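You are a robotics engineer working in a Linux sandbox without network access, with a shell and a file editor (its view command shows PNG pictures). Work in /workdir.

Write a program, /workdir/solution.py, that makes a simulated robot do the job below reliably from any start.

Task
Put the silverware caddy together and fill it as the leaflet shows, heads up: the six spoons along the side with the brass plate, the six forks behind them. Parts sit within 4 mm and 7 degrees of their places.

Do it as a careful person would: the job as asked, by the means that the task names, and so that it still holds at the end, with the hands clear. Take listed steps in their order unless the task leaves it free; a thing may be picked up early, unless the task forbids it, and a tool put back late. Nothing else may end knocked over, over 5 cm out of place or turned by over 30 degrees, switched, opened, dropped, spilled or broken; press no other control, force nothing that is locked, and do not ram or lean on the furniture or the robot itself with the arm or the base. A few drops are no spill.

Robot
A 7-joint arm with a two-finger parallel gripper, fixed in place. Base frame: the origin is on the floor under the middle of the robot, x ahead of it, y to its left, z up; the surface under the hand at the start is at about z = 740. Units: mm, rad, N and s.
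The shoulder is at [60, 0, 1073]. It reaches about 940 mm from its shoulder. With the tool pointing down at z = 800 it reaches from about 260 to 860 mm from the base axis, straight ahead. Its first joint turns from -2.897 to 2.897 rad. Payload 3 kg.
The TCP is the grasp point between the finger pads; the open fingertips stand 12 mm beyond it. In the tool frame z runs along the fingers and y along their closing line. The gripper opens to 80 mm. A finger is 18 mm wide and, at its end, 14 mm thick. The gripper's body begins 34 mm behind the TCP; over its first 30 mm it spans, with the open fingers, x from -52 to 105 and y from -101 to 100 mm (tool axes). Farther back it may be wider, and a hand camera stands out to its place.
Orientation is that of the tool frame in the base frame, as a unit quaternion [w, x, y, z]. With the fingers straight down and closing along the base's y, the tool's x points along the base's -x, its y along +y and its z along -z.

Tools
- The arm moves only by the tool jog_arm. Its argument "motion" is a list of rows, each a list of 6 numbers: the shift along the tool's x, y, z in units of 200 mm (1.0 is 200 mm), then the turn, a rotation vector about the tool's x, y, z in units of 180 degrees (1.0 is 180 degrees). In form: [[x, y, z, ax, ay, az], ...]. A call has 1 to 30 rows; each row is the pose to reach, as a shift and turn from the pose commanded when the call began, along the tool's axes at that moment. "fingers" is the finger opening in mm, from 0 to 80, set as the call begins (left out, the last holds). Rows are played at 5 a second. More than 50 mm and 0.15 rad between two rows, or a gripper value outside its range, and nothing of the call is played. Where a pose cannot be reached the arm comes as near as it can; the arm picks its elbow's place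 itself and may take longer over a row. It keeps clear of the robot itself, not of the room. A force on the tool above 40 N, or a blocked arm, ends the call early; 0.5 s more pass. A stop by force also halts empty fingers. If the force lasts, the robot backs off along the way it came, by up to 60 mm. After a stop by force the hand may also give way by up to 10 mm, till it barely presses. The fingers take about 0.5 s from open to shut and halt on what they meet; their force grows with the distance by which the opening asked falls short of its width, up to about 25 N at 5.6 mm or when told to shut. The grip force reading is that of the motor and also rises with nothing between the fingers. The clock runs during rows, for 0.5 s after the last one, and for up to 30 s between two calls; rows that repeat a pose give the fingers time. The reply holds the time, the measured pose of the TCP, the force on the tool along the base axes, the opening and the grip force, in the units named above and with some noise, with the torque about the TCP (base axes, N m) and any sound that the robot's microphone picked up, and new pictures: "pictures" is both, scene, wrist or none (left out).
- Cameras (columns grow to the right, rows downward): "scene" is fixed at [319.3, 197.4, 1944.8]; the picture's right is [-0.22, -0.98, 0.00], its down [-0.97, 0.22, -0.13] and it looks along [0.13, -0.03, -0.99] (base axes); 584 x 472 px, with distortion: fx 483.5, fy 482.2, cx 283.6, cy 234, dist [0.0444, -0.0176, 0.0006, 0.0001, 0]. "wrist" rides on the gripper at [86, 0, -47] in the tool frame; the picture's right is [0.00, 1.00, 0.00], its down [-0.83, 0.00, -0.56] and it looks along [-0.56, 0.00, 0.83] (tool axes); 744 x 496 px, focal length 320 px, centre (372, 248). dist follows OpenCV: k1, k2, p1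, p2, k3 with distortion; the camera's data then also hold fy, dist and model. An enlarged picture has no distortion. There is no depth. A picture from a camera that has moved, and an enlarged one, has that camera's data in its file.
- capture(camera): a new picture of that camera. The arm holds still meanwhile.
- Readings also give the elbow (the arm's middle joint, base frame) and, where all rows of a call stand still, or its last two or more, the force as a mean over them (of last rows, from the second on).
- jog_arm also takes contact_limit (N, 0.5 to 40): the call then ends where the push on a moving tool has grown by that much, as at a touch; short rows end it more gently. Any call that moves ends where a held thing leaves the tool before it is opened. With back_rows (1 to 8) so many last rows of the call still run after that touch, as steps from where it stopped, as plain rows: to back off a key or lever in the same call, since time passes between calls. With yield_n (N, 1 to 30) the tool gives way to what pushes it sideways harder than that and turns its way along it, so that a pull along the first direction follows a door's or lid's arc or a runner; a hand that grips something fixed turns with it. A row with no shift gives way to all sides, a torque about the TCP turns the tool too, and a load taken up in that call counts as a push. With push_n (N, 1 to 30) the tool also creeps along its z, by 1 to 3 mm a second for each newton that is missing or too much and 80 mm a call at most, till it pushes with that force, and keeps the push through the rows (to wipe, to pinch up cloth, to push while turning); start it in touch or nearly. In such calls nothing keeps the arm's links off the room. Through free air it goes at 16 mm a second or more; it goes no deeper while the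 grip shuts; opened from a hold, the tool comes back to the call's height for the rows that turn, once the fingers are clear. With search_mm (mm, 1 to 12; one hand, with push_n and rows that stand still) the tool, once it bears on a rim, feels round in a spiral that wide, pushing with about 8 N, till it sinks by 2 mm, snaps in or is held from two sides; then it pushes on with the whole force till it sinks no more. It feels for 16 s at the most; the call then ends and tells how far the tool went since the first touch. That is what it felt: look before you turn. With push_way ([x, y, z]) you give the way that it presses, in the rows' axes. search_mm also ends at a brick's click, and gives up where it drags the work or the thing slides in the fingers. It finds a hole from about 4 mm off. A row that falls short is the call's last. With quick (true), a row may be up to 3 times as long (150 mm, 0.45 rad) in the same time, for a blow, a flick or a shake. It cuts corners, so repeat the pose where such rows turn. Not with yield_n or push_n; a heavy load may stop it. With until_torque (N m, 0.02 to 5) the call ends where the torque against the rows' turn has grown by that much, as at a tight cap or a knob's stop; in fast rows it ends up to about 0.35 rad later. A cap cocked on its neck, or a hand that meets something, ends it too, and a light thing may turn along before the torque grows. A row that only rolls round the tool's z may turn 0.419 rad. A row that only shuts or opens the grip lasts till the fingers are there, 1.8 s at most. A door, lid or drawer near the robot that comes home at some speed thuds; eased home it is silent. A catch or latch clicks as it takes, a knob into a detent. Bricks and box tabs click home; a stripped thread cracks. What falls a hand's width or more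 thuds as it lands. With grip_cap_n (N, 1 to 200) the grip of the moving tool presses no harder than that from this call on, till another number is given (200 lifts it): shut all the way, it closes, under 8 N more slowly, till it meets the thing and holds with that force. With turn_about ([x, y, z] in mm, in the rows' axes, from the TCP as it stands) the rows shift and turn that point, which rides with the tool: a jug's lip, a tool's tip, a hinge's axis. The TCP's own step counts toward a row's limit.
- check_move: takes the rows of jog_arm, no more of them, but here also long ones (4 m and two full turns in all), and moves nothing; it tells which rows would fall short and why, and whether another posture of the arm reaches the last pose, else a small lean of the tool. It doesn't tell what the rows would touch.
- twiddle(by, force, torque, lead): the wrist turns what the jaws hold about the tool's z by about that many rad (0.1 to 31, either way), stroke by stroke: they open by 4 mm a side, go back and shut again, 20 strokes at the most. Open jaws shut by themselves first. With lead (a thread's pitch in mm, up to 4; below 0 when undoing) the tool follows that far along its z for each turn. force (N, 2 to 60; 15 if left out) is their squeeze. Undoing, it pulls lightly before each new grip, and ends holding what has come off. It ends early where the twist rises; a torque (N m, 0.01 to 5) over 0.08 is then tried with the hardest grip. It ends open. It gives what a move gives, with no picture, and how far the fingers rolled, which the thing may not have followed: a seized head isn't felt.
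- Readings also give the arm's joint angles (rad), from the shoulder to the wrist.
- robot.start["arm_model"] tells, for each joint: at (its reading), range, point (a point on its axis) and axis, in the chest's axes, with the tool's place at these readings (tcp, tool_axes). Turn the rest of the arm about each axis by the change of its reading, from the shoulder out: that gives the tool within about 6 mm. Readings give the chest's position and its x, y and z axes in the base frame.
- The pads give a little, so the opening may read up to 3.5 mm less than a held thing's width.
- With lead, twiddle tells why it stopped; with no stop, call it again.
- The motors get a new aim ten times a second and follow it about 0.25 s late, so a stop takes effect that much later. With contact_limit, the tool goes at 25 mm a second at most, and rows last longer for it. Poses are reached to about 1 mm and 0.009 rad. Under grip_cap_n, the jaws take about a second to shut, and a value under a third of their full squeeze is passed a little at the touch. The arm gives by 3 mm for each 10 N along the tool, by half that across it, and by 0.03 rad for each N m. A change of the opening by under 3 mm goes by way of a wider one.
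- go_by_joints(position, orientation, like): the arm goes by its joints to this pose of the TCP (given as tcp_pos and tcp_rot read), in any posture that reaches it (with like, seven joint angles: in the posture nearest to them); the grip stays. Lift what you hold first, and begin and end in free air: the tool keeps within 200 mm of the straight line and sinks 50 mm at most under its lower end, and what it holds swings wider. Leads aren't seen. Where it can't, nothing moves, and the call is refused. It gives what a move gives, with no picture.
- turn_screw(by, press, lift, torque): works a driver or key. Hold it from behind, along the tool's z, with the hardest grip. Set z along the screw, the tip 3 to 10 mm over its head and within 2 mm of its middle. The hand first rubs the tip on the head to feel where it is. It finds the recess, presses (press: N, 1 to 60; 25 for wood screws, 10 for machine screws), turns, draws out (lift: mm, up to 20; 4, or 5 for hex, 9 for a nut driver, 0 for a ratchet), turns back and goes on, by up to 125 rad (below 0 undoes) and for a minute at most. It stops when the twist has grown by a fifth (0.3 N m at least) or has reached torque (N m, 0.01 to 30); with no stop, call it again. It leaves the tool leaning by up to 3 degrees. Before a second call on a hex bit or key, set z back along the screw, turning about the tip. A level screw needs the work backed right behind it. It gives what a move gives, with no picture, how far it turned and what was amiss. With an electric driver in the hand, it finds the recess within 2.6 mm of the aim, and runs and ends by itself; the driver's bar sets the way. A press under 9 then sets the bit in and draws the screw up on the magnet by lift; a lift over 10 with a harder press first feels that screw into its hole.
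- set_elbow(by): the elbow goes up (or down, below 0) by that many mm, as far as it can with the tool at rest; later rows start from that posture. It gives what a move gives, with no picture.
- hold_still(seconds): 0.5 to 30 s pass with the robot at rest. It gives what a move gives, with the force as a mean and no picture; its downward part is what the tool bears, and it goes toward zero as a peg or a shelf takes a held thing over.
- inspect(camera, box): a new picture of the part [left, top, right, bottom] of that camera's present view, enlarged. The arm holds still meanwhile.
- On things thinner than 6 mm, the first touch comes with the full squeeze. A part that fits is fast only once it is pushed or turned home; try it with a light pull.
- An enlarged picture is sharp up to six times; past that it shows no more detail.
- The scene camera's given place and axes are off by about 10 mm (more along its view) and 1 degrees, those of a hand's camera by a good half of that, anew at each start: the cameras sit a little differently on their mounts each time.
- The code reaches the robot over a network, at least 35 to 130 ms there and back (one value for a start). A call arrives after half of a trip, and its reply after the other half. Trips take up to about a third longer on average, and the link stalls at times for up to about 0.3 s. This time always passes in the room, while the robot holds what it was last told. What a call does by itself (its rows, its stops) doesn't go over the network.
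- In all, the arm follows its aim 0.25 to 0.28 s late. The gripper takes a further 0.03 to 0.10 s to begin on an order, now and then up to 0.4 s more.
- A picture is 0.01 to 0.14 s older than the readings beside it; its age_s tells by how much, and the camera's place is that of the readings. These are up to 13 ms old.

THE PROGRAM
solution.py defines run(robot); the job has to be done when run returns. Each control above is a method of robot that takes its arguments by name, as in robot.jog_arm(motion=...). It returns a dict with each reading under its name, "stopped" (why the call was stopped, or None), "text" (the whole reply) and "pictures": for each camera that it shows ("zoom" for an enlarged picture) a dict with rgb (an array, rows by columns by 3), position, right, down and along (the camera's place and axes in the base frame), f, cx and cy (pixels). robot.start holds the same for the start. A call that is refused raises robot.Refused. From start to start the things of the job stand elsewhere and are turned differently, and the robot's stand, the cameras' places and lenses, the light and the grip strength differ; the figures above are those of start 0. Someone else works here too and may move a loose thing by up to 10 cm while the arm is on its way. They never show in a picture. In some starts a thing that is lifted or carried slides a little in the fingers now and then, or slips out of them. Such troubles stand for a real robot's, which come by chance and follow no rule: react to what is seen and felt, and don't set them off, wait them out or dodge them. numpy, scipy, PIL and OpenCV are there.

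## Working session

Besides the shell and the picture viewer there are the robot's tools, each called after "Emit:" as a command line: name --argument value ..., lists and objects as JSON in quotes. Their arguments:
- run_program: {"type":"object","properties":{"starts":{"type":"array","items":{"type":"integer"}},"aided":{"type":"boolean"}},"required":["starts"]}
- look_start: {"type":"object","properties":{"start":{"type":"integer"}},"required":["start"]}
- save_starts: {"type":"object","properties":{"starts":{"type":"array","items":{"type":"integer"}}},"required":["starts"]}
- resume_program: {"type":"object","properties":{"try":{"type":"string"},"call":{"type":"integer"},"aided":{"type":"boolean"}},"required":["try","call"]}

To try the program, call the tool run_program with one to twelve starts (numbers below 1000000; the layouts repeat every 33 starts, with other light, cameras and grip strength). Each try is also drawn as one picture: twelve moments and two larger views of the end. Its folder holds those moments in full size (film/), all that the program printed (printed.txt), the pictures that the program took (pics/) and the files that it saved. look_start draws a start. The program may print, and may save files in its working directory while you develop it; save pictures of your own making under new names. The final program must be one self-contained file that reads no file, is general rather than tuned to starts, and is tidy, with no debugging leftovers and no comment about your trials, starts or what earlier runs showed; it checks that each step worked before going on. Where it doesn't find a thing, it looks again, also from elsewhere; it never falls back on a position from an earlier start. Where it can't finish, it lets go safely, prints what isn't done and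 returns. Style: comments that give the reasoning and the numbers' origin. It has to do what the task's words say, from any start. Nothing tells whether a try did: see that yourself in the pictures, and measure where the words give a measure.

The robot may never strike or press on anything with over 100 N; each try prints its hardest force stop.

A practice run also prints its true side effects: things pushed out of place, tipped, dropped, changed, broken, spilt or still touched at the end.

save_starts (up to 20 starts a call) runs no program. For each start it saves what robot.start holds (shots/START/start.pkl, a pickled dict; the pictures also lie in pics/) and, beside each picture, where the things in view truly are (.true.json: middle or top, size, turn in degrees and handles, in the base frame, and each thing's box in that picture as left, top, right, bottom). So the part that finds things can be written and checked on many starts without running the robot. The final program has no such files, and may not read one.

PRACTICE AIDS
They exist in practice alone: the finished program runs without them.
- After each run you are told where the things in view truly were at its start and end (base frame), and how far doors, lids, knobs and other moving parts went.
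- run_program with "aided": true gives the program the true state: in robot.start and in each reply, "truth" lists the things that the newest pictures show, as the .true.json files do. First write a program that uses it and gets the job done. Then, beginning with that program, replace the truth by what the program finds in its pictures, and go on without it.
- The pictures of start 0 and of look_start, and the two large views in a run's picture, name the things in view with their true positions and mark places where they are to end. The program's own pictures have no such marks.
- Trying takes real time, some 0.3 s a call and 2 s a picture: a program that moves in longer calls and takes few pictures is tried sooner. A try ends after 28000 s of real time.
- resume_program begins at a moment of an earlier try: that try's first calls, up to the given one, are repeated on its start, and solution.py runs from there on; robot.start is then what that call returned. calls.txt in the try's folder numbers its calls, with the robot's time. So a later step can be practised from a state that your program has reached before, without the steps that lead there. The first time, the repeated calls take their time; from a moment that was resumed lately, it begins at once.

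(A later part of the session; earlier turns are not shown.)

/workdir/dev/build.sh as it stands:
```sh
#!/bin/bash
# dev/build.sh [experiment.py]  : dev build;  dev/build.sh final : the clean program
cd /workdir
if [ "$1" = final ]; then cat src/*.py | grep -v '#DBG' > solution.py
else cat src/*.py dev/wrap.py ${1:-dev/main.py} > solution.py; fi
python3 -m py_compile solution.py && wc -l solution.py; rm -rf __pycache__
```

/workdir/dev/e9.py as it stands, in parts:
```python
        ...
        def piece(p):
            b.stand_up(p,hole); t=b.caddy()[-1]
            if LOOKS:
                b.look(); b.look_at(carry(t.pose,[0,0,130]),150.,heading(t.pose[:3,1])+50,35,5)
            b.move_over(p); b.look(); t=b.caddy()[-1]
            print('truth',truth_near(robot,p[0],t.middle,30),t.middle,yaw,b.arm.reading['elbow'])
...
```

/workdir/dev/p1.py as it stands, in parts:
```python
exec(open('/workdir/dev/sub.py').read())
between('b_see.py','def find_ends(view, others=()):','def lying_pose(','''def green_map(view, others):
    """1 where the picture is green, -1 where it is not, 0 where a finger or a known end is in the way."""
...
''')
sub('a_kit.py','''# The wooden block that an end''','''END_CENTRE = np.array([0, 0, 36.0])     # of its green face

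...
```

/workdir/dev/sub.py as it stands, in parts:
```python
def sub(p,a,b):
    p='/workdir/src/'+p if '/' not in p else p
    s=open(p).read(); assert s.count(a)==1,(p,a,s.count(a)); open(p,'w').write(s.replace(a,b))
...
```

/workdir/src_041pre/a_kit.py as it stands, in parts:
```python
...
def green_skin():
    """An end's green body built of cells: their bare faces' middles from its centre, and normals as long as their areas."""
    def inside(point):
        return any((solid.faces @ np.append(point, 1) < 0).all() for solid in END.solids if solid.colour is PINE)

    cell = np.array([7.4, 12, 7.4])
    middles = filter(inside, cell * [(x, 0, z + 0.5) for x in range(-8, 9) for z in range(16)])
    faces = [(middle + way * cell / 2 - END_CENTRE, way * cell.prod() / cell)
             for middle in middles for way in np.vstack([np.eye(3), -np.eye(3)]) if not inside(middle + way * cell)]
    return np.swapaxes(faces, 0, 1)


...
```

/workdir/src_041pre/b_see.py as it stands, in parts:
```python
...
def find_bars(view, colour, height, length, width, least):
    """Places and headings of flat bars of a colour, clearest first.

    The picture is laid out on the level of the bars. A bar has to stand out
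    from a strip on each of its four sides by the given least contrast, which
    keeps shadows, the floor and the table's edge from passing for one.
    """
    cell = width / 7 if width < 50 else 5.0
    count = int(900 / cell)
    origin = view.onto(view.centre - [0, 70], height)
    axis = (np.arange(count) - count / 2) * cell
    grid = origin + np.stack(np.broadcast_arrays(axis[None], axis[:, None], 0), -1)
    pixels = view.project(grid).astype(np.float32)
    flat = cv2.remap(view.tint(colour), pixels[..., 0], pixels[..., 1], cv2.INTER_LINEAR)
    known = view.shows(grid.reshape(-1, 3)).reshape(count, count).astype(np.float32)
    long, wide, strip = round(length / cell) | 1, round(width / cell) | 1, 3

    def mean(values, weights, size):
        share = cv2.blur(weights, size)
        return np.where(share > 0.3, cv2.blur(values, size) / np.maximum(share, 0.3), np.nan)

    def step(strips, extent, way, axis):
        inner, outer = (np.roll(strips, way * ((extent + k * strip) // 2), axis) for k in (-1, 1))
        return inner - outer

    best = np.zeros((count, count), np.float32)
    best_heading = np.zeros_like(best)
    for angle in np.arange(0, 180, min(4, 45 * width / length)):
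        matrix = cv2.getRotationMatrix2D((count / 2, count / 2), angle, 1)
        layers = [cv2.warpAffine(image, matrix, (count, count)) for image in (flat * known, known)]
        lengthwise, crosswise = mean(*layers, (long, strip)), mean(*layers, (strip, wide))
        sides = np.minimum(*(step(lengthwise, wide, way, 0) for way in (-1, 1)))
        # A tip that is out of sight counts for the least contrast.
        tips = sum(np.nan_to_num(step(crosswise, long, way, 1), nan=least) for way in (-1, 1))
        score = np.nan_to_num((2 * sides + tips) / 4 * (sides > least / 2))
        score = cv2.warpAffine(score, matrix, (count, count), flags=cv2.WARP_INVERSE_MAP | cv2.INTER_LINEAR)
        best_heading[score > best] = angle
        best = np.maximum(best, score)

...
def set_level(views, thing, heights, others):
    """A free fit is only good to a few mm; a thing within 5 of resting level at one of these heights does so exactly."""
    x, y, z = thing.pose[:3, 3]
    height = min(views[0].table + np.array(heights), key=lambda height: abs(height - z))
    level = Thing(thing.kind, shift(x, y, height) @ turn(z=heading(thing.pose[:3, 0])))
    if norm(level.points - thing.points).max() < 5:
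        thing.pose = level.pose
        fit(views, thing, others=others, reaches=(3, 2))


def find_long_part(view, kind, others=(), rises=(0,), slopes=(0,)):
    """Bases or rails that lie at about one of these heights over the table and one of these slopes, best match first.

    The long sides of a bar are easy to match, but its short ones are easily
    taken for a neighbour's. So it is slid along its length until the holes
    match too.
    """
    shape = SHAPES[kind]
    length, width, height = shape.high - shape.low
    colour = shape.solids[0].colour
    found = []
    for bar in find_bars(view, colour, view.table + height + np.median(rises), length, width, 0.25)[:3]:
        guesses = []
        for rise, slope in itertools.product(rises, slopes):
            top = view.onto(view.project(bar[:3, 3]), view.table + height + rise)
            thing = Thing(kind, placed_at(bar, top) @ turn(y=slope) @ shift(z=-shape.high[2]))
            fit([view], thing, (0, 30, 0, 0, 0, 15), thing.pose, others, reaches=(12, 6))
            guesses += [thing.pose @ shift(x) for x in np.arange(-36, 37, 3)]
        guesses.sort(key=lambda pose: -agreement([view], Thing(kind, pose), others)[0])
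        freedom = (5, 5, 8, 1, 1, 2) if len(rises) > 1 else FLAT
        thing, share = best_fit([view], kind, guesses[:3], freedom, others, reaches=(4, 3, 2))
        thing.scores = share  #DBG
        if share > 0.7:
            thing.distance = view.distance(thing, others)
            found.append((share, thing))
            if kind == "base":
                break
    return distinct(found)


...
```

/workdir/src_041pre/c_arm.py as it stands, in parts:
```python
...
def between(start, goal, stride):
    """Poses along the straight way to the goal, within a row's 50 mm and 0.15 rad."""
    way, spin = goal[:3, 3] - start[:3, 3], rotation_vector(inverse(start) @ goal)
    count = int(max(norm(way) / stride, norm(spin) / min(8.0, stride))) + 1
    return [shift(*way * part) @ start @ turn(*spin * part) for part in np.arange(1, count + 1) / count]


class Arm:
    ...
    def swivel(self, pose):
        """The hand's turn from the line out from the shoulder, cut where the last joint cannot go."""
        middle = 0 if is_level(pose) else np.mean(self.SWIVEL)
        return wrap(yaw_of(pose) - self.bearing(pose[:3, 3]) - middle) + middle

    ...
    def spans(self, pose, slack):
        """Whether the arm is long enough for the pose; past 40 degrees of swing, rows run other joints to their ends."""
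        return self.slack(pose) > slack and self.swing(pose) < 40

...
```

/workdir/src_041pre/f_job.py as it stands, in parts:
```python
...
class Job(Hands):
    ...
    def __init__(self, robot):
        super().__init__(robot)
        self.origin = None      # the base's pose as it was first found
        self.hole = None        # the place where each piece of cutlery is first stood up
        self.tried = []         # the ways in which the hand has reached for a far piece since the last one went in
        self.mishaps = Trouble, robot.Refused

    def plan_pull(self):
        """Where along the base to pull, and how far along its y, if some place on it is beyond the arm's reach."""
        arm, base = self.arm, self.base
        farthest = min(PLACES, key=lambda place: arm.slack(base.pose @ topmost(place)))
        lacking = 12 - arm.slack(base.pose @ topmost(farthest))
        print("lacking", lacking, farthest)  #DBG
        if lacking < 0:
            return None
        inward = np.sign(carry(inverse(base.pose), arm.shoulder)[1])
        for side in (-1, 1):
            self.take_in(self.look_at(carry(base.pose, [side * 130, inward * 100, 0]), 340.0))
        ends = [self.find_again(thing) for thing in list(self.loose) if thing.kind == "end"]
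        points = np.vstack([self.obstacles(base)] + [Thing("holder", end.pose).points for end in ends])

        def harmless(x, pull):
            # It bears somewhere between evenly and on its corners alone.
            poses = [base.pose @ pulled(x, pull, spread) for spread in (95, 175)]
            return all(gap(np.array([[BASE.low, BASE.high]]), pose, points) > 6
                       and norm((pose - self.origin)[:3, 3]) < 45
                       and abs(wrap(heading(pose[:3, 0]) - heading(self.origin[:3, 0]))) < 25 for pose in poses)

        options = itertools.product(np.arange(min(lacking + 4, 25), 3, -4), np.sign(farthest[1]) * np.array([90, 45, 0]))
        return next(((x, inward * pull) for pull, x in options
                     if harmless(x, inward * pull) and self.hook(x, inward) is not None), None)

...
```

```bash
cd /workdir; sed -n 250,470p src/f_job.py; cat dev/main.py; cat dev/wrap.py; cat dev/rep.py
```

```text
    def spots(self, piece):
        """Where on cleared table the piece could lie and be taken up properly; the least change first."""
        spots = []
        for old in self.vacated:
            along = heading(old.pose[:3, 0 if old.kind == "rail" else 2])
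            for way in (along, along + 180):
                end = np.append(old.middle[:2], self.table + HANDLE_RADIUS) - 95 * direction(way)
                spots.append(Thing(piece.kind, lying_pose(end, way)))
        outline, points = np.array([[piece.shape.low, piece.shape.high]]), self.obstacles(piece)
        spots = [spot for spot in spots
                 if gap(outline, spot.pose, points) > 10 and self.lifting_grip(spot, piece) is not None]
        # Last come those at which the last joint is near its end.
        return sorted(spots, key=lambda spot: (
            self.arm.swivel(spot.pose @ handle_grip(90)) > 205,
            norm(spot.middle - piece.middle) + angle_between(spot.pose[:3, 2], piece.pose[:3, 2])))

    def bring_near(self, piece):
        """Lay a piece down on a place that has been cleared, where the hand can take it up properly.

        The hand reaches farther when it leans outward and takes the handle
        near its end. If the piece lies across that way, the hand comes askew,
        and the fingers turn the piece as they shut. Toward the camera it can
        lean by 20 degrees before that nears the table, away from it by 40.
        """
        def merit(option):
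            along, yaw, lean, skew = option
            pose = askew(piece.pose @ handle_grip(along, yaw, lean), skew)
            room = self.room([pose, raised(pose, 40)], 24 + 0.65 * abs(skew), piece, slack=3.0)
            ease = 2 * min(room, 2.5) + min(self.arm.slack(pose), 12) / 4
            doubt = abs(lean) / 30 + abs(skew) / 25 + 2 * self.tried.count((yaw, lean))
            return -np.inf if room < 0 else ease + along / 60 - doubt

        spots = self.spots(piece)
        options = itertools.product((80, 50, 20, 10), (0, 180), (0, 10, 20, -15, -30, -40), (0, -20, 20, -40, 40))
        for (along, yaw, lean, skew), spot in itertools.product(ranked(options, merit), spots):
            goal = spot.pose @ handle_grip(along, yaw, lean)
            if self.room([goal, raised(goal, 40)], 24, piece) > 2:
                break
        else:
            raise Trouble(f"the {piece.kind} cannot be brought within reach")
        self.tried.append((yaw, lean))
        print("bring near", piece.middle, "to", spot.middle, along, yaw, lean, skew)  #DBG
        self.grasp(piece, handle_grip(along, yaw, lean), 24 + 0.65 * abs(skew), 2 * HANDLE_RADIUS, skew)
        self.arm.move(raised(self.arm.aim, 25), stride=10.0)
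        return self.find_again(self.set_down(spot.pose))

    def stand_up(self, place):
        """Take a lying piece by its handle and stand it in the hole that serves for this."""
        kind = place[0]
        piece = self.fetch(place, lambda thing: self.lifting_grip(thing) is None)
        grip = self.lifting_grip(piece)
        if grip is None:
            piece = self.bring_near(piece)
            grip = self.lifting_grip(piece)
        if grip is None:
            raise Trouble(f"there is no room for the hand at the {kind}")
        _, seat = self.staging(seat_of(self.hole), grip)
        print("stand", kind, piece.middle, grip[:3, 3], heading(seat[:3, 0]))  #DBG
        self.arm.raise_elbow()
        self.grasp(piece, grip, 24, 2 * HANDLE_RADIUS)
        self.vacated.append(piece)
        self.arm.move(raised(self.arm.aim, 25), stride=10.0)
        # The fingers stop 5 mm over the rail, with the handle's end well inside its socket.
        self.insert(seat, SOCKET_TO_RAIL, lambda: max(93 - carry(inverse(self.held.pose), [0, 0, 6])[2], 1),
                    -70 * (self.base.pose @ seat)[:3, 1])
        self.staged = kind, seat
        self.release(40)

    def examine_staged(self):
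        """See the kind and the turn of the piece that was stood up; one that has fallen may have lain face down."""
        piece = self.caddy()[-1]
        point = carry(piece.pose, [0, 0, 130])
        views = [self.look_at(point, 150.0, self.arm.bearing(point) + turned, 38, 12) for turned in (-40, 40)]
        if {shows_handle(view, piece.pose, self.caddy()) for view in views} - {None} == {False}:
            self.staged = None
            raise Trouble(f"the {piece.kind} does not stand in its hole")
        kind, angle = identify(views, piece, self.caddy()[:-1])
        self.staged = kind, self.staged[1] @ turn(z=angle)
        return self.caddy()[-1]

    def move_over(self):
        """Take the piece that was stood up by its head, and set it in its place facing the brass."""
        arm, piece = self.arm, self.examine_staged()
        place = next((place for place in self.to_do() if place[0] == piece.kind), None)
        if place is None:
            raise Trouble(f"there is no place left for a {piece.kind}")
        seat = seat_of(place)

        def merit(grip):
            return -max(abs(arm.swivel(pose @ grip) - np.mean(arm.SWIVEL)) for pose in (piece.pose, self.base.pose @ seat))

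        grip = max(head_grips(piece.kind), key=merit)
        self.grasp(piece, grip, 34, HEAD_THICKNESS[piece.kind] + 2)
        print("pinch", merit(grip), arm.reading["contact_force"], arm.reading["torque"], np.degrees(arm.reading["joint angles"]).round())  #DBG
        self.staged = None
        arm.move(raised(arm.aim, SOCKET_TO_RAIL + 22), stride=8.0)
        self.lower_into(seat)
        self.fitted.append(place)
        self.release(45, 14)
        self.take_stock([place])
        if place not in self.fitted:
            raise Trouble(f"the {piece.kind} is not to be seen in its place")

    def lower_into(self, seat):
        """Lower a piece that hangs by its head, measuring it midway between two holes on the row's empty side."""
        self.insert(seat, SOCKET_TO_RAIL, lambda: 1.0, 22 * np.sign(self.hole[1]) * self.base.pose[:3, 0])

    # ------------------------------------------------------------ the whole

    def to_do(self):
        """The places that lack their part, in the order in which they get it.

        Each row is filled toward the hole where pieces are stood up, so that
        the hand finds that corner free; the hole itself has to come last.
        """
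        places = [place for place in PLACES if place not in self.fitted]
        if self.hole and all(place[0] in CUTLERY for place in places):
            places.sort(key=lambda place: (place == self.hole, place[0] != "fork", -abs(place[1] - self.hole[1])))
        return places

    def step(self):
        """Do the next thing that the state of the caddy calls for."""
        place = self.to_do()[0]
        if self.base is None:
            self.calibrate()
        elif place[0] == "end":
            if not self.fitted:
                self.draw_near()
            self.fit_end(place)
        elif place[0] == "rail":
            self.fit_rail(place)
        elif self.hole is None:
            self.hole = self.choose_hole()
        elif self.staged:
            self.move_over()
        else:
            self.stand_up(place)

    def empty_hand(self):
        """Put whatever is still held back where it was taken from, and draw the hand back."""
        arm = self.arm
        arm.play([arm.aim] * 2)
        if self.held and arm.opening < EMPTY:
            self.fallen.append(Thing(self.held.kind, arm.pose @ self.held.pose))
        if not self.held or arm.opening < EMPTY:
            self.release(40)
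        elif self.held.kind in CUTLERY and self.taken.stands:
            seat = inverse(self.base.pose) @ self.taken.pose
            self.lower_into(seat)
            self.staged = self.held.kind, seat
            self.release(45, 14)
        else:
            arm.move(self.within_reach(raised(arm.aim, 25)), stride=8.0)
            self.set_down(self.taken.pose)

    def recover(self):
        """After any trouble, get back to an empty hand and a true idea of the caddy."""
        known = len(self.fallen)
        self.empty_hand()
        self.rest()
        if self.base:
            self.check_base()
        # A piece that slips may fall into a hole; anything else comes down about under the hand.
        if self.hole and not self.staged:
            self.take_stock([hole for hole in HOLES if hole not in self.fitted])
        if not self.staged:
            for thing in self.fallen[known:]:
                self.find_again(Thing(thing.kind, raised(thing.pose, self.table + 30 - thing.middle[2])))

    def work(self):
        """Take step after step; a step that fails is tried afresh, till eight in a row have failed."""
        failures, troubled = 0, False
        while self.to_do() and failures < 8:
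            done = len(self.fitted)
            try:
                if troubled:
                    self.recover()
                troubled = False
                self.step()
            except self.mishaps as trouble:
                print(f"Trouble: {trouble}.")
                self.debug_trouble()  #DBG
                failures, troubled = failures + 1, True
            if len(self.fitted) > done:
                failures, self.tried = 0, []
                self.debug_fitted()  #DBG

    def leave(self):
        """Let go of anything still held, take a last look at the caddy and draw the hand back."""
        try:
            if self.to_do():
                self.empty_hand()
            if self.hole:
                self.take_stock(HOLES)
            self.rest()
        except self.mishaps as trouble:
            print(f"Trouble: {trouble}.")
            # A part that cannot be put back is lowered till it bears, so that it does not fall.
            if self.held:
                self.arm.play(between(self.arm.aim, raised(self.arm.aim, self.table - self.arm.aim[2, 3]), 4.0),
                              contact_limit=3.0)
            self.arm.play([self.arm.aim] * 3, fingers=float(min(self.arm.opening + 12, 80)))
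            self.arm.play(between(self.arm.aim, self.within_reach(self.arm.aim @ shift(z=-80)), 15.0))


def run(robot):
    job = Job(robot)
    job.work()
    job.leave()
    for kind, x, y in job.to_do():
        print(f"Not done: the {kind} at x = {x:.0f}, y = {y:.0f} on the base.")
    if not job.to_do():
        print("The caddy is built and filled.")
_run = run; _Job = Job
def run(robot):
    global _t0, Job; _t0 = _time.time()
    robot = Proxy(robot); b = _Job(robot); _state.update(job=b, spy='truth' in robot.start); Job = lambda r: b
    try:
        _run(robot)
        builtins.print('left:', b.to_do(), 't', _state['t'])
    except Exception: print(traceback.format_exc()); builtins.print('EXC')


# ======== dev wrapper ========
import pickle, builtins, os, traceback, time as _time
np.set_printoptions(precision=2, suppress=True, linewidth=200)
_out = open('out.txt', 'w'); _state = {'n': 0, 't': 0}
def print(*a, **k):
    builtins.print('[%d %.0fs]' % (_state['n'], _state['t']), *[round(float(x), 2) if isinstance(x, (float, np.floating)) else x for x in a], file=_out, flush=True)
class Proxy:
    def __init__(s, robot): s._r = robot; s.start = robot.start; s.Refused = robot.Refused; s.log = open('calls.log', 'w'); s.truth = None
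    def __getattr__(s, name):
        f = getattr(s._r, name)
        def call(**kw):
            job = _state.get('job'); spy = job is not None and _state.get('spy') and job.held and name == 'jog_arm' and 'fingers' not in kw and len(kw['motion']) > 2
            if spy: kw['pictures'] = 'wrist'
            r = f(**kw); _state['n'] += 1; _state['t'] = r.get('time', _state['t'])
            if 'truth' in r: s.truth = r['truth']
            builtins.print(_state['n'], name, len(kw.get('motion', [])), {k: v for k, v in kw.items() if k != 'motion'}, '->', r.get('time'), r.get('tcp_pos'), r.get('tcp_rot'), 'F', r.get('mean force', r.get('contact_force')), 'T', r.get('torque'), 'w', r.get('width'), r.get('grip_force'), 'J', np.degrees(r.get('joint angles', [])).round(), (r.get('stopped') or '')[:70], {k: v for k, v in r.items() if k not in _KNOWN} or '', file=s.log, flush=True)
            if spy and 'truth' in r:
                w, x, y, z = r['tcp_rot']; T = shift(*r['tcp_pos']); T[:3, :3] = Rotation.from_quat([x, y, z, w]).as_matrix(); t = Thing(job.held.kind, T @ job.held.pose)
                L = sorted(truth_near(s, t.kind, t.middle, 300), key=lambda e: norm(e[1] - t.middle))
                if L: print('   spy', t.kind, 'off', (T[:3, :3].T @ (L[0][1] - t.middle)).round(0), 'tilt', L[0][3], round(angle_between(t.pose[:3, 2], UP)), 'yaw', L[0][2], round(heading(t.pose[:3, 0])), 'w', r['width'])
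            return r
        return call
_KNOWN={'stopped','text','time','tcp_pos','tcp_rot','contact_force','mean force','torque','width','grip_force','joint angles','elbow',"joints allow a turn about the tool's z of",'chest position','chest axes','pictures','truth'}
_view = Bench.last_view
def _logged_view(self):
    v = _view(self); picture = self.arm.reading['pictures']['wrist']
    os.makedirs('views', exist_ok=True)
    pickle.dump(dict(picture={k: picture[k] for k in ('f', 'cx', 'cy')}, png=cv2.imencode('.png', np.asarray(picture['rgb'])[..., ::-1])[1], tool=v.tool, opening=self.arm.opening, mount=self.mount, table=self.table, ncaddy=len(self.caddy()),
                     things=[(t.kind, t.pose) for t in self.things()], load=[(t.kind, t.pose) for t in ([Thing(self.held.kind, self.arm.pose @ self.held.pose)] if self.held else [])], truth=self.arm.robot.truth), open('views/%04d.pkl' % _state['n'], 'wb'))
    return v
Bench.last_view = _logged_view
def _pack(x):
    if isinstance(x, Thing): return ('THING', dict(x.__dict__))
    if isinstance(x, list): return [_pack(y) for y in x]
    return x
def _unpack(x):
    if isinstance(x, tuple) and x and isinstance(x[0], str) and x[0] == 'THING':
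        t = Thing.__new__(Thing); t.__dict__.update(x[1]); return t
    if isinstance(x, list): return [_unpack(y) for y in x]
    return x
def checkpoint(job):
    os.makedirs('state', exist_ok=True)
    d = {k: _pack(v) for k, v in job.__dict__.items() if k != 'arm'}
    pickle.dump((d, job.arm.aim, job.arm.shoulder, _state['n'], job.arm.robot.start['pictures']['wrist']), open('state/%04d.pkl' % _state['n'], 'wb')); print('checkpoint')
def restore(cls, robot, path):
    d, aim, shoulder, n, pic = pickle.load(open(path, 'rb'))
    robot.start = dict(robot.start); robot.start.setdefault('arm_model', {'point': [0, [60, 0, 0]]}); robot.start['pictures'] = {'wrist': pic}
    job = cls(robot); job.__dict__.update({k: _unpack(v) for k, v in d.items()}); job.arm.aim = aim; job.arm.shoulder = shoulder; _state['n'] = n
    return job
def truth_near(robot, name, point, radius=120):
    t = robot.truth or []; t = t['things'] if isinstance(t, dict) else t
    return [(x['name'].split()[-1], x['centre'], x['yaw'], x['tilt']) for x in t if name in x['name'] and norm(np.array(x['centre']) - point) < radius]
def _trouble(self):
    try:
        self.arm.play([self.arm.aim], picture=True); self.last_view()
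        k = self.held.kind if self.held else self.to_do()[0][0]
        print('   truth', truth_near(self.arm.robot, k, self.arm.pose[:3, 3], 250), 'tcp', self.arm.pose[:3, 3])
    except Exception: print(traceback.format_exc())
def _fitted(self):
    t = self.caddy()[-1]
    print('FITTED', self.fitted[-1], truth_near(self.arm.robot, t.kind, t.middle, 25), t.middle, heading(self.base.pose[:3, 0]), 'real %.0f cpu %.0f' % (_time.time() - _t0, _time.process_time()))
Job.debug_trouble = _trouble; Job.debug_fitted = _fitted
import sys,re,glob
W=int(sys.argv[2]) if len(sys.argv)>2 else 170; N=int(sys.argv[3]) if len(sys.argv)>3 else 8
for d in sorted(glob.glob(f'/workdir/runs/{sys.argv[1]}_start*'),key=lambda s:int(s.split('start')[1])):
    L=open(d+'/out.txt').read().splitlines(); F=[l for l in L if 'FITTED' in l]
    print('==',d.split('/')[-1],len(F),'fitted',sum('] search' in l for l in L),'searches',L[-1].split(']')[0] if L else '')
    n=0
    for i,l in enumerate(L):
        show='Trouble' in l or 'Traceback' in l or '] NOTE' in l
        m=re.search(r'held (\w+) (\d+) (\S+) .*\[(.*?)\]$',l.strip())
        if m and (max(abs(float(x)) for x in m[4].split())>4.5 or float(m[3])<0.55): show=True
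        m=re.search(r'spy \w+ off \[(.*?)\]',l)
        if show:
            n+=1
            if n<=N: print('   ',l[:W])
    if n>N: print('    ...',n-N,'more')
```

Emit:
run_program --starts '[212,213,214,215,216,217]' --aided true

```text
start 212: the program ran to its end; ended at 1771 s after 335 calls; force stops 0; side effects: none; picture: runs/041_start212/film.png
truly, at the start (base frame, mm): slate caddy base middle [572.0, 459.0, 753.0], turned -63.0 degrees; pine tree end middle [366.0, 405.0, 813.0], turned -52.0 degrees; pine tree end middle [481.0, 248.0, 813.0], turned -8.0 degrees; caddy rail middle [364.0, 551.0, 746.0], turned 45.0 degrees; caddy rail middle [664.0, 251.0, 746.0], turned 45.0 degrees; bistro fork middle [292.0, 562.0, 747.0], turned -44.0 degrees; bistro fork middle [251.0, 584.0, 747.0], turned -43.0 degrees; bistro fork middle [237.0, 630.0, 747.0], turned -45.0 degrees; bistro fork middle [187.0, 640.0, 747.0], turned -47.0 degrees; bistro fork middle [160.0, 679.0, 747.0], turned -46.0 degrees; bistro fork middle [155.0, 788.0, 747.0], turned -60.0 degrees; bistro spoon middle [659.0, 164.0, 747.0], turned -47.0 degrees; bistro spoon middle [694.0, 138.0, 747.0], turned -43.0 degrees; bistro spoon middle [733.0, 108.0, 747.0], turned -45.0 degrees; bistro spoon middle [759.0, 64.0, 747.0], turned -47.0 degrees; bistro spoon middle [793.0, 39.0, 747.0], turned -43.0 degrees
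truly, at the end (base frame, mm): slate caddy base middle [572.0, 459.0, 753.0], turned -63.0 degrees; pine tree end middle [503.0, 589.0, 818.0], turned 27.0 degrees; pine tree end middle [639.0, 330.0, 818.0], turned 27.0 degrees; caddy rail middle [601.0, 475.0, 824.0], turned 118.0 degrees; caddy rail middle [611.0, 384.0, 842.0], turned 117.0 degrees; bistro fork middle [292.0, 562.0, 747.0], turned -44.0 degrees; bistro fork middle [251.0, 584.0, 747.0], turned -43.0 degrees; bistro fork middle [237.0, 630.0, 747.0], turned -45.0 degrees; bistro fork middle [187.0, 640.0, 747.0], turned -47.0 degrees; bistro fork middle [160.0, 679.0, 747.0], turned -46.0 degrees; bistro fork middle [155.0, 788.0, 747.0], turned -60.0 degrees; bistro spoon middle [659.0, 164.0, 747.0], turned -47.0 degrees; bistro spoon middle [694.0, 138.0, 747.0], turned -43.0 degrees; bistro spoon middle [733.0, 108.0, 747.0], turned -45.0 degrees; bistro spoon middle [759.0, 64.0, 747.0], turned -47.0 degrees; bistro spoon middle [793.0, 39.0, 747.0], turned -43.0 degrees
left: [('rail', 0.0, -34.0)] t 1770.6

start 213: the program ran to its end; ended at 536 s after 173 calls; force stops 0; side effects: none; picture: runs/041_start213/film.png
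truly, at the start (base frame, mm): slate caddy base middle [499.0, 448.0, 753.0], turned -48.0 degrees; pine tree end middle [340.0, 415.0, 813.0], turned -52.0 degrees; pine tree end middle [444.0, 274.0, 813.0], turned -58.0 degrees; caddy rail middle [334.0, 583.0, 746.0], turned 43.0 degrees; caddy rail middle [666.0, 319.0, 746.0], turned 45.0 degrees; bistro fork middle [267.0, 601.0, 747.0], turned -40.0 degrees; bistro fork middle [208.0, 611.0, 747.0], turned -45.0 degrees; bistro fork middle [190.0, 654.0, 747.0], turned -45.0 degrees; bistro fork middle [152.0, 676.0, 747.0], turned -46.0 degrees; bistro fork middle [120.0, 715.0, 747.0], turned -43.0 degrees; bistro fork middle [126.0, 829.0, 747.0], turned -52.0 degrees; bistro spoon middle [614.0, 193.0, 747.0], turned -47.0 degrees; bistro spoon middle [658.0, 174.0, 747.0], turned -43.0 degrees; bistro spoon middle [697.0, 143.0, 747.0], turned -45.0 degrees; bistro spoon middle [724.0, 100.0, 747.0], turned -46.0 degrees; bistro spoon middle [758.0, 74.0, 747.0], turned -43.0 degrees
truly, at the end (base frame, mm): slate caddy base middle [499.0, 448.0, 753.0], turned -48.0 degrees; pine tree end middle [400.0, 557.0, 818.0], turned -138.0 degrees; pine tree end middle [598.0, 339.0, 818.0], turned -138.0 degrees; caddy rail middle [475.0, 425.0, 824.0], turned 132.0 degrees; caddy rail middle [525.0, 471.0, 824.0], turned 132.0 degrees; bistro fork middle [267.0, 601.0, 747.0], turned -40.0 degrees; bistro fork middle [208.0, 611.0, 747.0], turned -45.0 degrees; bistro fork middle [190.0, 654.0, 747.0], turned -45.0 degrees; bistro fork middle [152.0, 676.0, 747.0], turned -46.0 degrees; bistro fork middle [120.0, 715.0, 747.0], turned -43.0 degrees; bistro fork middle [126.0, 829.0, 747.0], turned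 -52.0 degrees; bistro spoon middle [614.0, 193.0, 747.0], turned -47.0 degrees; bistro spoon middle [658.0, 174.0, 747.0], turned -43.0 degrees; bistro spoon middle [697.0, 143.0, 747.0], turned -45.0 degrees; bistro spoon middle [724.0, 100.0, 747.0], turned -46.0 degrees; bistro spoon middle [758.0, 74.0, 747.0], turned -43.0 degrees
left: [] t 536.0

start 214: the program ran to its end; ended at 803 s after 221 calls; force stops 0; side effects: none; picture: runs/041_start214/film.png
truly, at the start (base frame, mm): slate caddy base middle [630.0, 514.0, 753.0], turned -31.0 degrees; pine tree end middle [444.0, 486.0, 813.0], turned -43.0 degrees; pine tree end middle [583.0, 321.0, 813.0], turned -77.0 degrees; caddy rail middle [418.0, 605.0, 746.0], turned 45.0 degrees; caddy rail middle [735.0, 322.0, 746.0], turned 45.0 degrees; bistro fork middle [333.0, 603.0, 747.0], turned -46.0 degrees; bistro fork middle [322.0, 655.0, 747.0], turned -43.0 degrees; bistro fork middle [296.0, 689.0, 747.0], turned -45.0 degrees; bistro fork middle [243.0, 695.0, 747.0], turned -45.0 degrees; bistro fork middle [226.0, 751.0, 747.0], turned -43.0 degrees; bistro fork middle [192.0, 849.0, 747.0], turned -30.0 degrees; bistro spoon middle [737.0, 250.0, 747.0], turned -48.0 degrees; bistro spoon middle [764.0, 209.0, 747.0], turned -43.0 degrees; bistro spoon middle [803.0, 179.0, 747.0], turned -45.0 degrees; bistro spoon middle [830.0, 135.0, 747.0], turned -46.0 degrees; bistro spoon middle [864.0, 110.0, 747.0], turned -43.0 degrees
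truly, at the end (base frame, mm): slate caddy base middle [618.0, 496.0, 753.0], turned -36.0 degrees; pine tree end middle [499.0, 583.0, 818.0], turned -126.0 degrees; pine tree end middle [736.0, 409.0, 818.0], turned 54.0 degrees; caddy rail middle [598.0, 468.0, 824.0], turned 143.0 degrees; caddy rail middle [638.0, 523.0, 824.0], turned 144.0 degrees; bistro fork middle [331.0, 603.0, 747.0], turned -34.0 degrees; bistro fork middle [322.0, 655.0, 747.0], turned -43.0 degrees; bistro fork middle [296.0, 689.0, 747.0], turned -45.0 degrees; bistro fork middle [243.0, 695.0, 747.0], turned -45.0 degrees; bistro fork middle [226.0, 751.0, 747.0], turned -43.0 degrees; bistro fork middle [192.0, 849.0, 747.0], turned -30.0 degrees; bistro spoon middle [737.0, 250.0, 747.0], turned -48.0 degrees; bistro spoon middle [764.0, 209.0, 747.0], turned -43.0 degrees; bistro spoon middle [803.0, 179.0, 747.0], turned -45.0 degrees; bistro spoon middle [830.0, 135.0, 747.0], turned -46.0 degrees; bistro spoon middle [864.0, 110.0, 747.0], turned -43.0 degrees
left: [] t 802.9

start 215: the program ran to its end; ended at 823 s after 222 calls; force stops 0; side effects: none; picture: runs/041_start215/film.png
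truly, at the start (base frame, mm): slate caddy base middle [616.0, 130.0, 753.0], turned -95.0 degrees; pine tree end middle [475.0, 163.0, 813.0], turned -127.0 degrees; pine tree end middle [454.0, 39.0, 813.0], turned -77.0 degrees; caddy rail middle [606.0, 336.0, 746.0], turned -1.0 degrees; caddy rail middle [674.0, -84.0, 746.0], turned -1.0 degrees; bistro fork middle [509.0, 385.0, 747.0], turned -92.0 degrees; bistro fork middle [527.0, 438.0, 747.0], turned -90.0 degrees; bistro fork middle [547.0, 478.0, 747.0], turned -90.0 degrees; bistro fork middle [535.0, 520.0, 747.0], turned -92.0 degrees; bistro fork middle [562.0, 572.0, 747.0], turned -91.0 degrees; bistro fork middle [573.0, 637.0, 747.0], turned -103.0 degrees; bistro spoon middle [532.0, -151.0, 747.0], turned -92.0 degrees; bistro spoon middle [538.0, -193.0, 747.0], turned -89.0 degrees; bistro spoon middle [544.0, -242.0, 747.0], turned -90.0 degrees; bistro spoon middle [532.0, -292.0, 747.0], turned -92.0 degrees; bistro spoon middle [538.0, -334.0, 747.0], turned -89.0 degrees
truly, at the end (base frame, mm): slate caddy base middle [616.0, 130.0, 753.0], turned -95.0 degrees; pine tree end middle [628.0, 276.0, 818.0], turned -5.0 degrees; pine tree end middle [603.0, -17.0, 818.0], turned 175.0 degrees; caddy rail middle [583.0, 133.0, 824.0], turned 85.0 degrees; caddy rail middle [649.0, 127.0, 824.0], turned 85.0 degrees; bistro fork middle [509.0, 385.0, 747.0], turned -92.0 degrees; bistro fork middle [527.0, 438.0, 747.0], turned -90.0 degrees; bistro fork middle [547.0, 478.0, 747.0], turned -90.0 degrees; bistro fork middle [535.0, 520.0, 747.0], turned -92.0 degrees; bistro fork middle [562.0, 572.0, 747.0], turned -91.0 degrees; bistro fork middle [573.0, 637.0, 747.0], turned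 -103.0 degrees; bistro spoon middle [532.0, -151.0, 747.0], turned -92.0 degrees; bistro spoon middle [538.0, -193.0, 747.0], turned -89.0 degrees; bistro spoon middle [544.0, -242.0, 747.0], turned -90.0 degrees; bistro spoon middle [532.0, -292.0, 747.0], turned -92.0 degrees; bistro spoon middle [538.0, -334.0, 747.0], turned -89.0 degrees
left: [] t 822.6

start 216: the program ran to its end; ended at 479 s after 152 calls; force stops 0; side effects: none; picture: runs/041_start216/film.png
truly, at the start (base frame, mm): slate caddy base middle [520.0, 416.0, 753.0], turned -40.0 degrees; pine tree end middle [344.0, 379.0, 813.0], turned -42.0 degrees; pine tree end middle [515.0, 239.0, 813.0], turned -53.0 degrees; caddy rail middle [364.0, 551.0, 746.0], turned 45.0 degrees; caddy rail middle [664.0, 251.0, 746.0], turned 45.0 degrees; bistro fork middle [286.0, 550.0, 747.0], turned -46.0 degrees; bistro fork middle [251.0, 584.0, 747.0], turned -43.0 degrees; bistro fork middle [225.0, 619.0, 747.0], turned -45.0 degrees; bistro fork middle [195.0, 655.0, 747.0], turned -47.0 degrees; bistro fork middle [156.0, 680.0, 747.0], turned -43.0 degrees; bistro fork middle [137.0, 774.0, 747.0], turned -42.0 degrees; bistro spoon middle [659.0, 164.0, 747.0], turned -46.0 degrees; bistro spoon middle [694.0, 138.0, 747.0], turned -43.0 degrees; bistro spoon middle [733.0, 108.0, 747.0], turned -45.0 degrees; bistro spoon middle [759.0, 64.0, 747.0], turned -46.0 degrees; bistro spoon middle [793.0, 39.0, 747.0], turned -43.0 degrees
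truly, at the end (base frame, mm): slate caddy base middle [520.0, 416.0, 753.0], turned -40.0 degrees; pine tree end middle [407.0, 511.0, 818.0], turned -130.0 degrees; pine tree end middle [631.0, 321.0, 818.0], turned 49.0 degrees; caddy rail middle [541.0, 442.0, 824.0], turned 140.0 degrees; caddy rail middle [497.0, 390.0, 824.0], turned 139.0 degrees; bistro fork middle [286.0, 550.0, 747.0], turned -46.0 degrees; bistro fork middle [251.0, 584.0, 747.0], turned -43.0 degrees; bistro fork middle [225.0, 619.0, 747.0], turned -45.0 degrees; bistro fork middle [195.0, 655.0, 747.0], turned -47.0 degrees; bistro fork middle [156.0, 680.0, 747.0], turned -43.0 degrees; bistro fork middle [137.0, 774.0, 747.0], turned -42.0 degrees; bistro spoon middle [659.0, 164.0, 747.0], turned -46.0 degrees; bistro spoon middle [694.0, 138.0, 747.0], turned -43.0 degrees; bistro spoon middle [733.0, 108.0, 747.0], turned -45.0 degrees; bistro spoon middle [759.0, 64.0, 747.0], turned -46.0 degrees; bistro spoon middle [793.0, 39.0, 747.0], turned -43.0 degrees
left: [] t 478.7

start 217: the program ran to its end; ended at 677 s after 214 calls; force stops 0; side effects: none; picture: runs/041_start217/film.png
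truly, at the start (base frame, mm): slate caddy base middle [396.0, 438.0, 753.0], turned -47.0 degrees; pine tree end middle [278.0, 367.0, 813.0], turned -51.0 degrees; pine tree end middle [374.0, 226.0, 813.0], turned -22.0 degrees; caddy rail middle [241.0, 567.0, 746.0], turned 44.0 degrees; caddy rail middle [512.0, 237.0, 746.0], turned 46.0 degrees; bistro fork middle [160.0, 572.0, 747.0], turned -45.0 degrees; bistro fork middle [110.0, 584.0, 747.0], turned -43.0 degrees; bistro fork middle [84.0, 619.0, 747.0], turned -45.0 degrees; bistro fork middle [55.0, 649.0, 747.0], turned -47.0 degrees; bistro fork middle [29.0, 691.0, 747.0], turned -42.0 degrees; bistro fork middle [20.0, 793.0, 747.0], turned -55.0 degrees; bistro spoon middle [518.0, 164.0, 747.0], turned -46.0 degrees; bistro spoon middle [552.0, 138.0, 747.0], turned -43.0 degrees; bistro spoon middle [591.0, 108.0, 747.0], turned -45.0 degrees; bistro spoon middle [618.0, 64.0, 747.0], turned -46.0 degrees; bistro spoon middle [652.0, 39.0, 747.0], turned -43.0 degrees
truly, at the end (base frame, mm): slate caddy base middle [396.0, 438.0, 753.0], turned -47.0 degrees; pine tree end middle [296.0, 547.0, 818.0], turned -137.0 degrees; pine tree end middle [496.0, 330.0, 818.0], turned -138.0 degrees; caddy rail middle [422.0, 462.0, 824.0], turned 133.0 degrees; caddy rail middle [371.0, 415.0, 824.0], turned 133.0 degrees; bistro fork middle [160.0, 572.0, 747.0], turned -45.0 degrees; bistro fork middle [110.0, 584.0, 747.0], turned -43.0 degrees; bistro fork middle [84.0, 619.0, 747.0], turned -45.0 degrees; bistro fork middle [55.0, 649.0, 747.0], turned -47.0 degrees; bistro fork middle [29.0, 691.0, 747.0], turned -42.0 degrees; bistro fork middle [20.0, 793.0, 747.0], turned -55.0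 degrees; bistro spoon middle [518.0, 164.0, 747.0], turned -47.0 degrees; bistro spoon middle [552.0, 138.0, 747.0], turned -43.0 degrees; bistro spoon middle [591.0, 108.0, 747.0], turned -45.0 degrees; bistro spoon middle [618.0, 64.0, 747.0], turned -46.0 degrees; bistro spoon middle [652.0, 39.0, 747.0], turned -43.0 degrees
left: [] t 677.0
```

```bash
cd /workdir; grep -n -E "DROP|Trouble|truth|FITTED|confirm|Traceback" runs/041_start212/out.txt | cut -c1-220
```

```text
11:[19 72s] DROP end 10 17 [451.4  518.56 802.68]
12:[21 74s] Trouble: the move was stopped in row 1: the held thing left the tool.
13:[22 75s]    truth [('end', [371.0, 536.0, 758.0], -106.0, 82)] tcp [482.9 559.7 895.1]
30:[65 200s] confirm ('end', -147.0, 0.0) 0.85 [-0.45 -0.02  0.  ]
31:[65 200s] FITTED ('end', -147.0, 0.0) [('end', [504.0, 589.0, 818.0], 27.0, 0)] [503.9  588.52 818.3 ] -62.51 real 256 cpu 48
37:[76 226s] DROP end 5 9 [576.05 296.87 803.19]
38:[78 229s] Trouble: the move was stopped in row 1: the held thing left the tool.
39:[79 230s]    truth [('end', [535.0, 236.0, 766.0], -67.0, 85)] tcp [639.5 325.5 894.2]
45:[93 278s] Trouble: the end is not where it was.
46:[94 282s]    truth [('end', [535.0, 236.0, 766.0], -67.0, 85)] tcp [626.8 271.9 952.6]
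59:[131 375s] confirm ('end', 147.0, 0.0) 0.83 [-0.59 -0.28  0.  ]
60:[131 375s] FITTED ('end', 147.0, 0.0) [('end', [639.0, 328.0, 818.0], 27.0, 0)] [639.63 327.72 818.3 ] -62.51 real 456 cpu 78
64:[139 397s] DROP rail 11 20 [637.59 389.85 916.78]
65:[141 400s] Trouble: the move was stopped in row 1: the held thing left the tool.
66:[142 401s]    truth [('rail', [609.0, 385.0, 842.0], 118.0, 26)] tcp [629.5 402.  929.7]
68:[152 439s] Trouble: the rail is not where it was.
69:[153 454s]    truth [('rail', [609.0, 385.0, 842.0], 118.0, 26)] tcp [ 582.1  414.6 1062.9]
76:[174 517s] confirm ('rail', 0.0, 34.0) 0.79 [-0.57  1.3   0.  ]
77:[174 517s] FITTED ('rail', 0.0, 34.0) [('rail', [601.0, 475.0, 824.0], 118.0, 0)] [601.93 473.82 824.3 ] -62.51 real 673 cpu 141
78:[187 671s] Trouble: the rail is not where it was.
79:[188 673s]    truth [('rail', [611.0, 384.0, 842.0], 117.0, 26)] tcp [ 555.2  304.5 1038.6]
81:[208 834s] Trouble: the rail is not where it was.
82:[209 837s]    truth [('rail', [611.0, 384.0, 842.0], 117.0, 26)] tcp [ 557.7  303.2 1037.6]
84:[228 1000s] Trouble: the rail is not where it was.
85:[229 1002s]    truth [('rail', [611.0, 384.0, 842.0], 117.0, 26)] tcp [ 551.8  303.9 1039.3]
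87:[248 1149s] Trouble: the rail is not where it was.
88:[249 1152s]    truth [('rail', [611.0, 384.0, 842.0], 117.0, 26)] tcp [ 554.1  303.8 1036.9]
90:[269 1310s] Trouble: the rail is not where it was.
91:[270 1313s]    truth [('rail', [611.0, 384.0, 842.0], 117.0, 26)] tcp [ 554.7  301.9 1038.9]
93:[289 1467s] Trouble: the rail is not where it was.
94:[290 1469s]    truth [('rail', [611.0, 384.0, 842.0], 117.0, 26)] tcp [ 555.4  303.4 1037.8]
96:[309 1609s] Trouble: the rail is not where it was.
97:[310 1611s]    truth [('rail', [611.0, 384.0, 842.0], 117.0, 26)] tcp [ 556.3  301.9 1037.1]
99:[329 1761s] Trouble: the rail is not where it was.
100:[330 1763s]    truth [('rail', [611.0, 384.0, 842.0], 117.0, 26)] tcp [ 556.3  302.7 1037.6]
```

View /workdir/runs/041_start212/film.png

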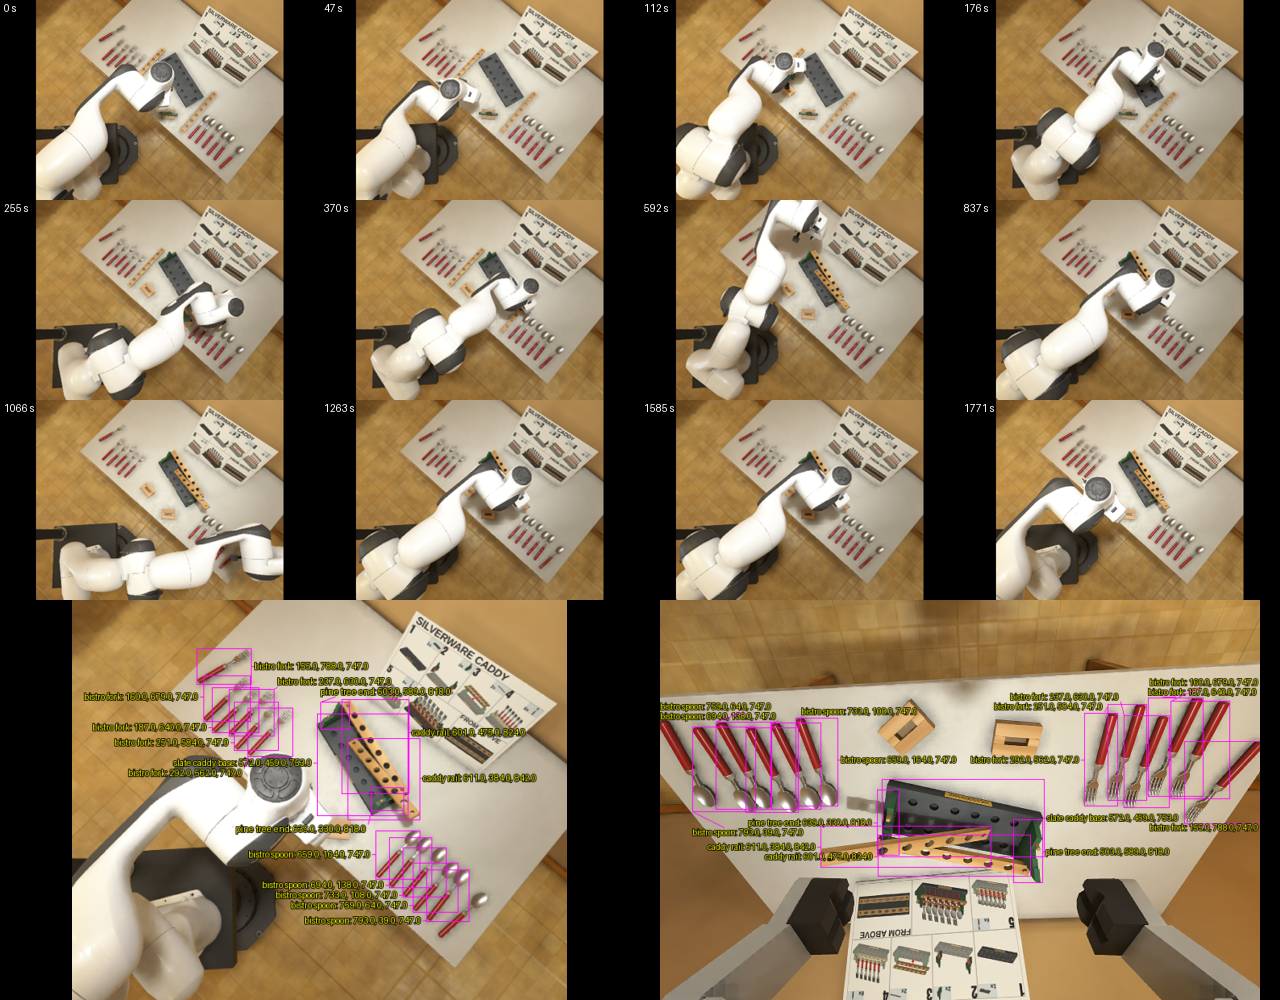

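```bash
cd /workdir; cp -r src src_041; dev/build.sh final; python3 dev/lint.py; awk 'length > 120 {print FILENAME": "FNR": "length}' solution.py; cat dev/sub.py; for s in 213 214 215 216 217; do echo == $s; grep -E "DROP|Trouble|Traceback" runs/041_start$s/out.txt | cut -c1-150; done
```

```text
1944 solution.py
long 216
long 616
long 919
long 1571
long 1824
solution.py: 216: 124
solution.py: 616: 121
solution.py: 919: 121
solution.py: 1571: 121
solution.py: 1824: 123
def sub(p,a,b):
    p='/workdir/src/'+p if '/' not in p else p
    s=open(p).read(); assert s.count(a)==1,(p,a,s.count(a)); open(p,'w').write(s.replace(a,b))
def between(p,a,z,b):
    "replace from the start of a up to the start of z"
    p='/workdir/src/'+p if '/' not in p else p
    s=open(p).read(); assert s.count(a)==1,(p,a,s.count(a)); i=s.index(a); j=s.index(z,i+1) if z else len(s); open(p,'w').write(s[:i]+b+s[j:])
== 213
[19 71s] DROP end 4 15 [352.25 439.49 803.2 ]
[21 74s] Trouble: the move was stopped in row 1: the held thing left the tool.
[67 211s] DROP end 4 15 [471.65 286.79 804.3 ]
[69 214s] Trouble: the move was stopped in row 1: the held thing left the tool.
[115 350s] DROP rail 2 21 [666.38 317.61 843.38]
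[117 352s] Trouble: the move was stopped in row 1: the held thing left the tool.
[145 458s] Trouble: the move was stopped in row 1: the held thing left the tool.
== 214
[67 267s] DROP end 9 15 [479.68 547.73 803.8 ]
[69 270s] Trouble: the move was stopped in row 1: the held thing left the tool.
[107 370s] DROP end 4 11 [626.97 347.04 804.37]
[109 372s] Trouble: the move was stopped in row 1: the held thing left the tool.
[175 580s] DROP rail 10 23 [489.37 586.44 916.99]
[177 582s] Trouble: the move was stopped in row 1: the held thing left the tool.
[188 649s] Trouble: the rail is not where it was.
== 215
[21 81s] DROP end 6 12 [552.9  214.01 802.81]
[23 83s] Trouble: the move was stopped in row 1: the held thing left the tool.
[77 230s] Trouble: the end slid down between the fingers.
[95 272s] DROP end 6 18 [496.3   26.47 802.3 ]
[97 275s] Trouble: the move was stopped in row 1: the held thing left the tool.
[164 468s] DROP rail 17 21 [584.26 132.48 917.48]
[166 471s] Trouble: the move was stopped in row 1: the held thing left the tool.
[177 532s] Trouble: the rail is not where it was.
[191 649s] Trouble: the rail is not where it was.
== 216
[22 81s] DROP end 1 16 [342.9  379.69 804.  ]
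[24 84s] Trouble: the move was stopped in row 1: the held thing left the tool.
[57 183s] DROP end 5 14 [550.33 261.07 803.03]
[59 186s] Trouble: the move was stopped in row 1: the held thing left the tool.
[109 330s] DROP rail 6 22 [377.52 532.52 918.07]
[111 333s] Trouble: the move was stopped in row 1: the held thing left the tool.
== 217
[26 105s] DROP end 3 15 [281.33 381.71 802.4 ]
[28 107s] Trouble: the move was stopped in row 1: the held thing left the tool.
[62 202s] DROP end 4 13 [401.05 249.74 803.16]
[64 205s] Trouble: the move was stopped in row 1: the held thing left the tool.
[81 255s] Trouble: the fingers met something on their way round the end.
[93 287s] Trouble: the fingers met something on their way round the end.
[110 332s] Trouble: the move was stopped in row 9: the held thing left the tool.
[165 485s] DROP rail 10 22 [321.73 563.75 918.22]
[167 488s] Trouble: the move was stopped in row 1: the held thing left the tool.
```

```bash
cd /workdir; for n in 216 616 919 1571 1824; do sed -n ${n}p solution.py; done
python3 - <<'E'
exec(open('dev/sub.py').read())
sub('a_kit.py','''    """An end's green body built of cells: their bare faces' middles from its centre, and normals as long as their areas."""''',
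 '''    """An end's green body in cells: their bare faces' middles from its centre, and normals as long as their areas."""''')
sub('b_see.py','''    """A free fit is only good to a few mm; a thing within 5 of resting level at one of these heights does so exactly."""''',
 '''    """A free fit is good to a few mm; a thing within 5 of resting level at one of these heights does so exactly."""''')
sub('b_see.py','''    """Bases or rails that lie at about one of these heights over the table and one of these slopes, best match first.''',
 '''    """Bases or rails that lie at about one of these heights over the table and one of these slopes, best first.''')
sub('c_arm.py','''        """Whether the arm is long enough for the pose; past 40 degrees of swing, rows run other joints to their ends."""''',
 '''        """Whether the arm is long enough for the pose; past 40 degrees of swing, other joints run to their ends."""''')
sub('f_job.py','''        options = itertools.product(np.arange(min(lacking + 4, 25), 3, -4), np.sign(farthest[1]) * np.array([90, 45, 0]))
''','''        pulls = np.arange(min(lacking + 4, 25), 3, -4)
        options = itertools.product(pulls, np.sign(farthest[1]) * np.array([90, 45, 0]))
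''')
sub('f_job.py','''            return -max(abs(arm.swivel(pose @ grip) - np.mean(arm.SWIVEL)) for pose in (piece.pose, self.base.pose @ seat))
''','''            swivels = [arm.swivel(pose @ grip) for pose in (piece.pose, self.base.pose @ seat)]
            return -abs(swivels - np.mean(arm.SWIVEL)).max()
''')
sub('f_job.py','''        self.mishaps = Trouble, robot.Refused
''','''        # A picture that shows nothing of use may leave a calculation without data.
        self.mishaps = Trouble, robot.Refused, ValueError
''')
between('b_see.py','''    long, wide, strip = round''','''    best = np.zeros((count, count)''','''    long, wide, band = round(length / cell) | 1, round(width / cell) | 1, 3

    def mean(values, weights, size):
        share = cv2.blur(weights, size)
        return np.where(share > 0.3, cv2.blur(values, size) / np.maximum(share, 0.3), np.nan)

    def step(bands, extent, way, across):
        inner, outer = (np.roll(bands, way * ((extent + k * band) // 2), across) for k in (-1, 1))
        return inner - outer

''')
sub('b_see.py','mean(*layers, (long, strip)), mean(*layers, (strip, wide))','mean(*layers, (long, band)), mean(*layers, (band, wide))')
sub('b_see.py','from a strip on each of its four sides','from a band on each of its four sides')
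E
dev/build.sh final; python3 dev/lint.py; dev/build.sh
```

```text
    """An end's green body built of cells: their bare faces' middles from its centre, and normals as long as their areas."""
    """A free fit is only good to a few mm; a thing within 5 of resting level at one of these heights does so exactly."""
        """Whether the arm is long enough for the pose; past 40 degrees of swing, rows run other joints to their ends."""
        options = itertools.product(np.arange(min(lacking + 4, 25), 3, -4), np.sign(farthest[1]) * np.array([90, 45, 0]))
            return -max(abs(arm.swivel(pose @ grip) - np.mean(arm.SWIVEL)) for pose in (piece.pose, self.base.pose @ seat))
1947 solution.py
2048 solution.py
```

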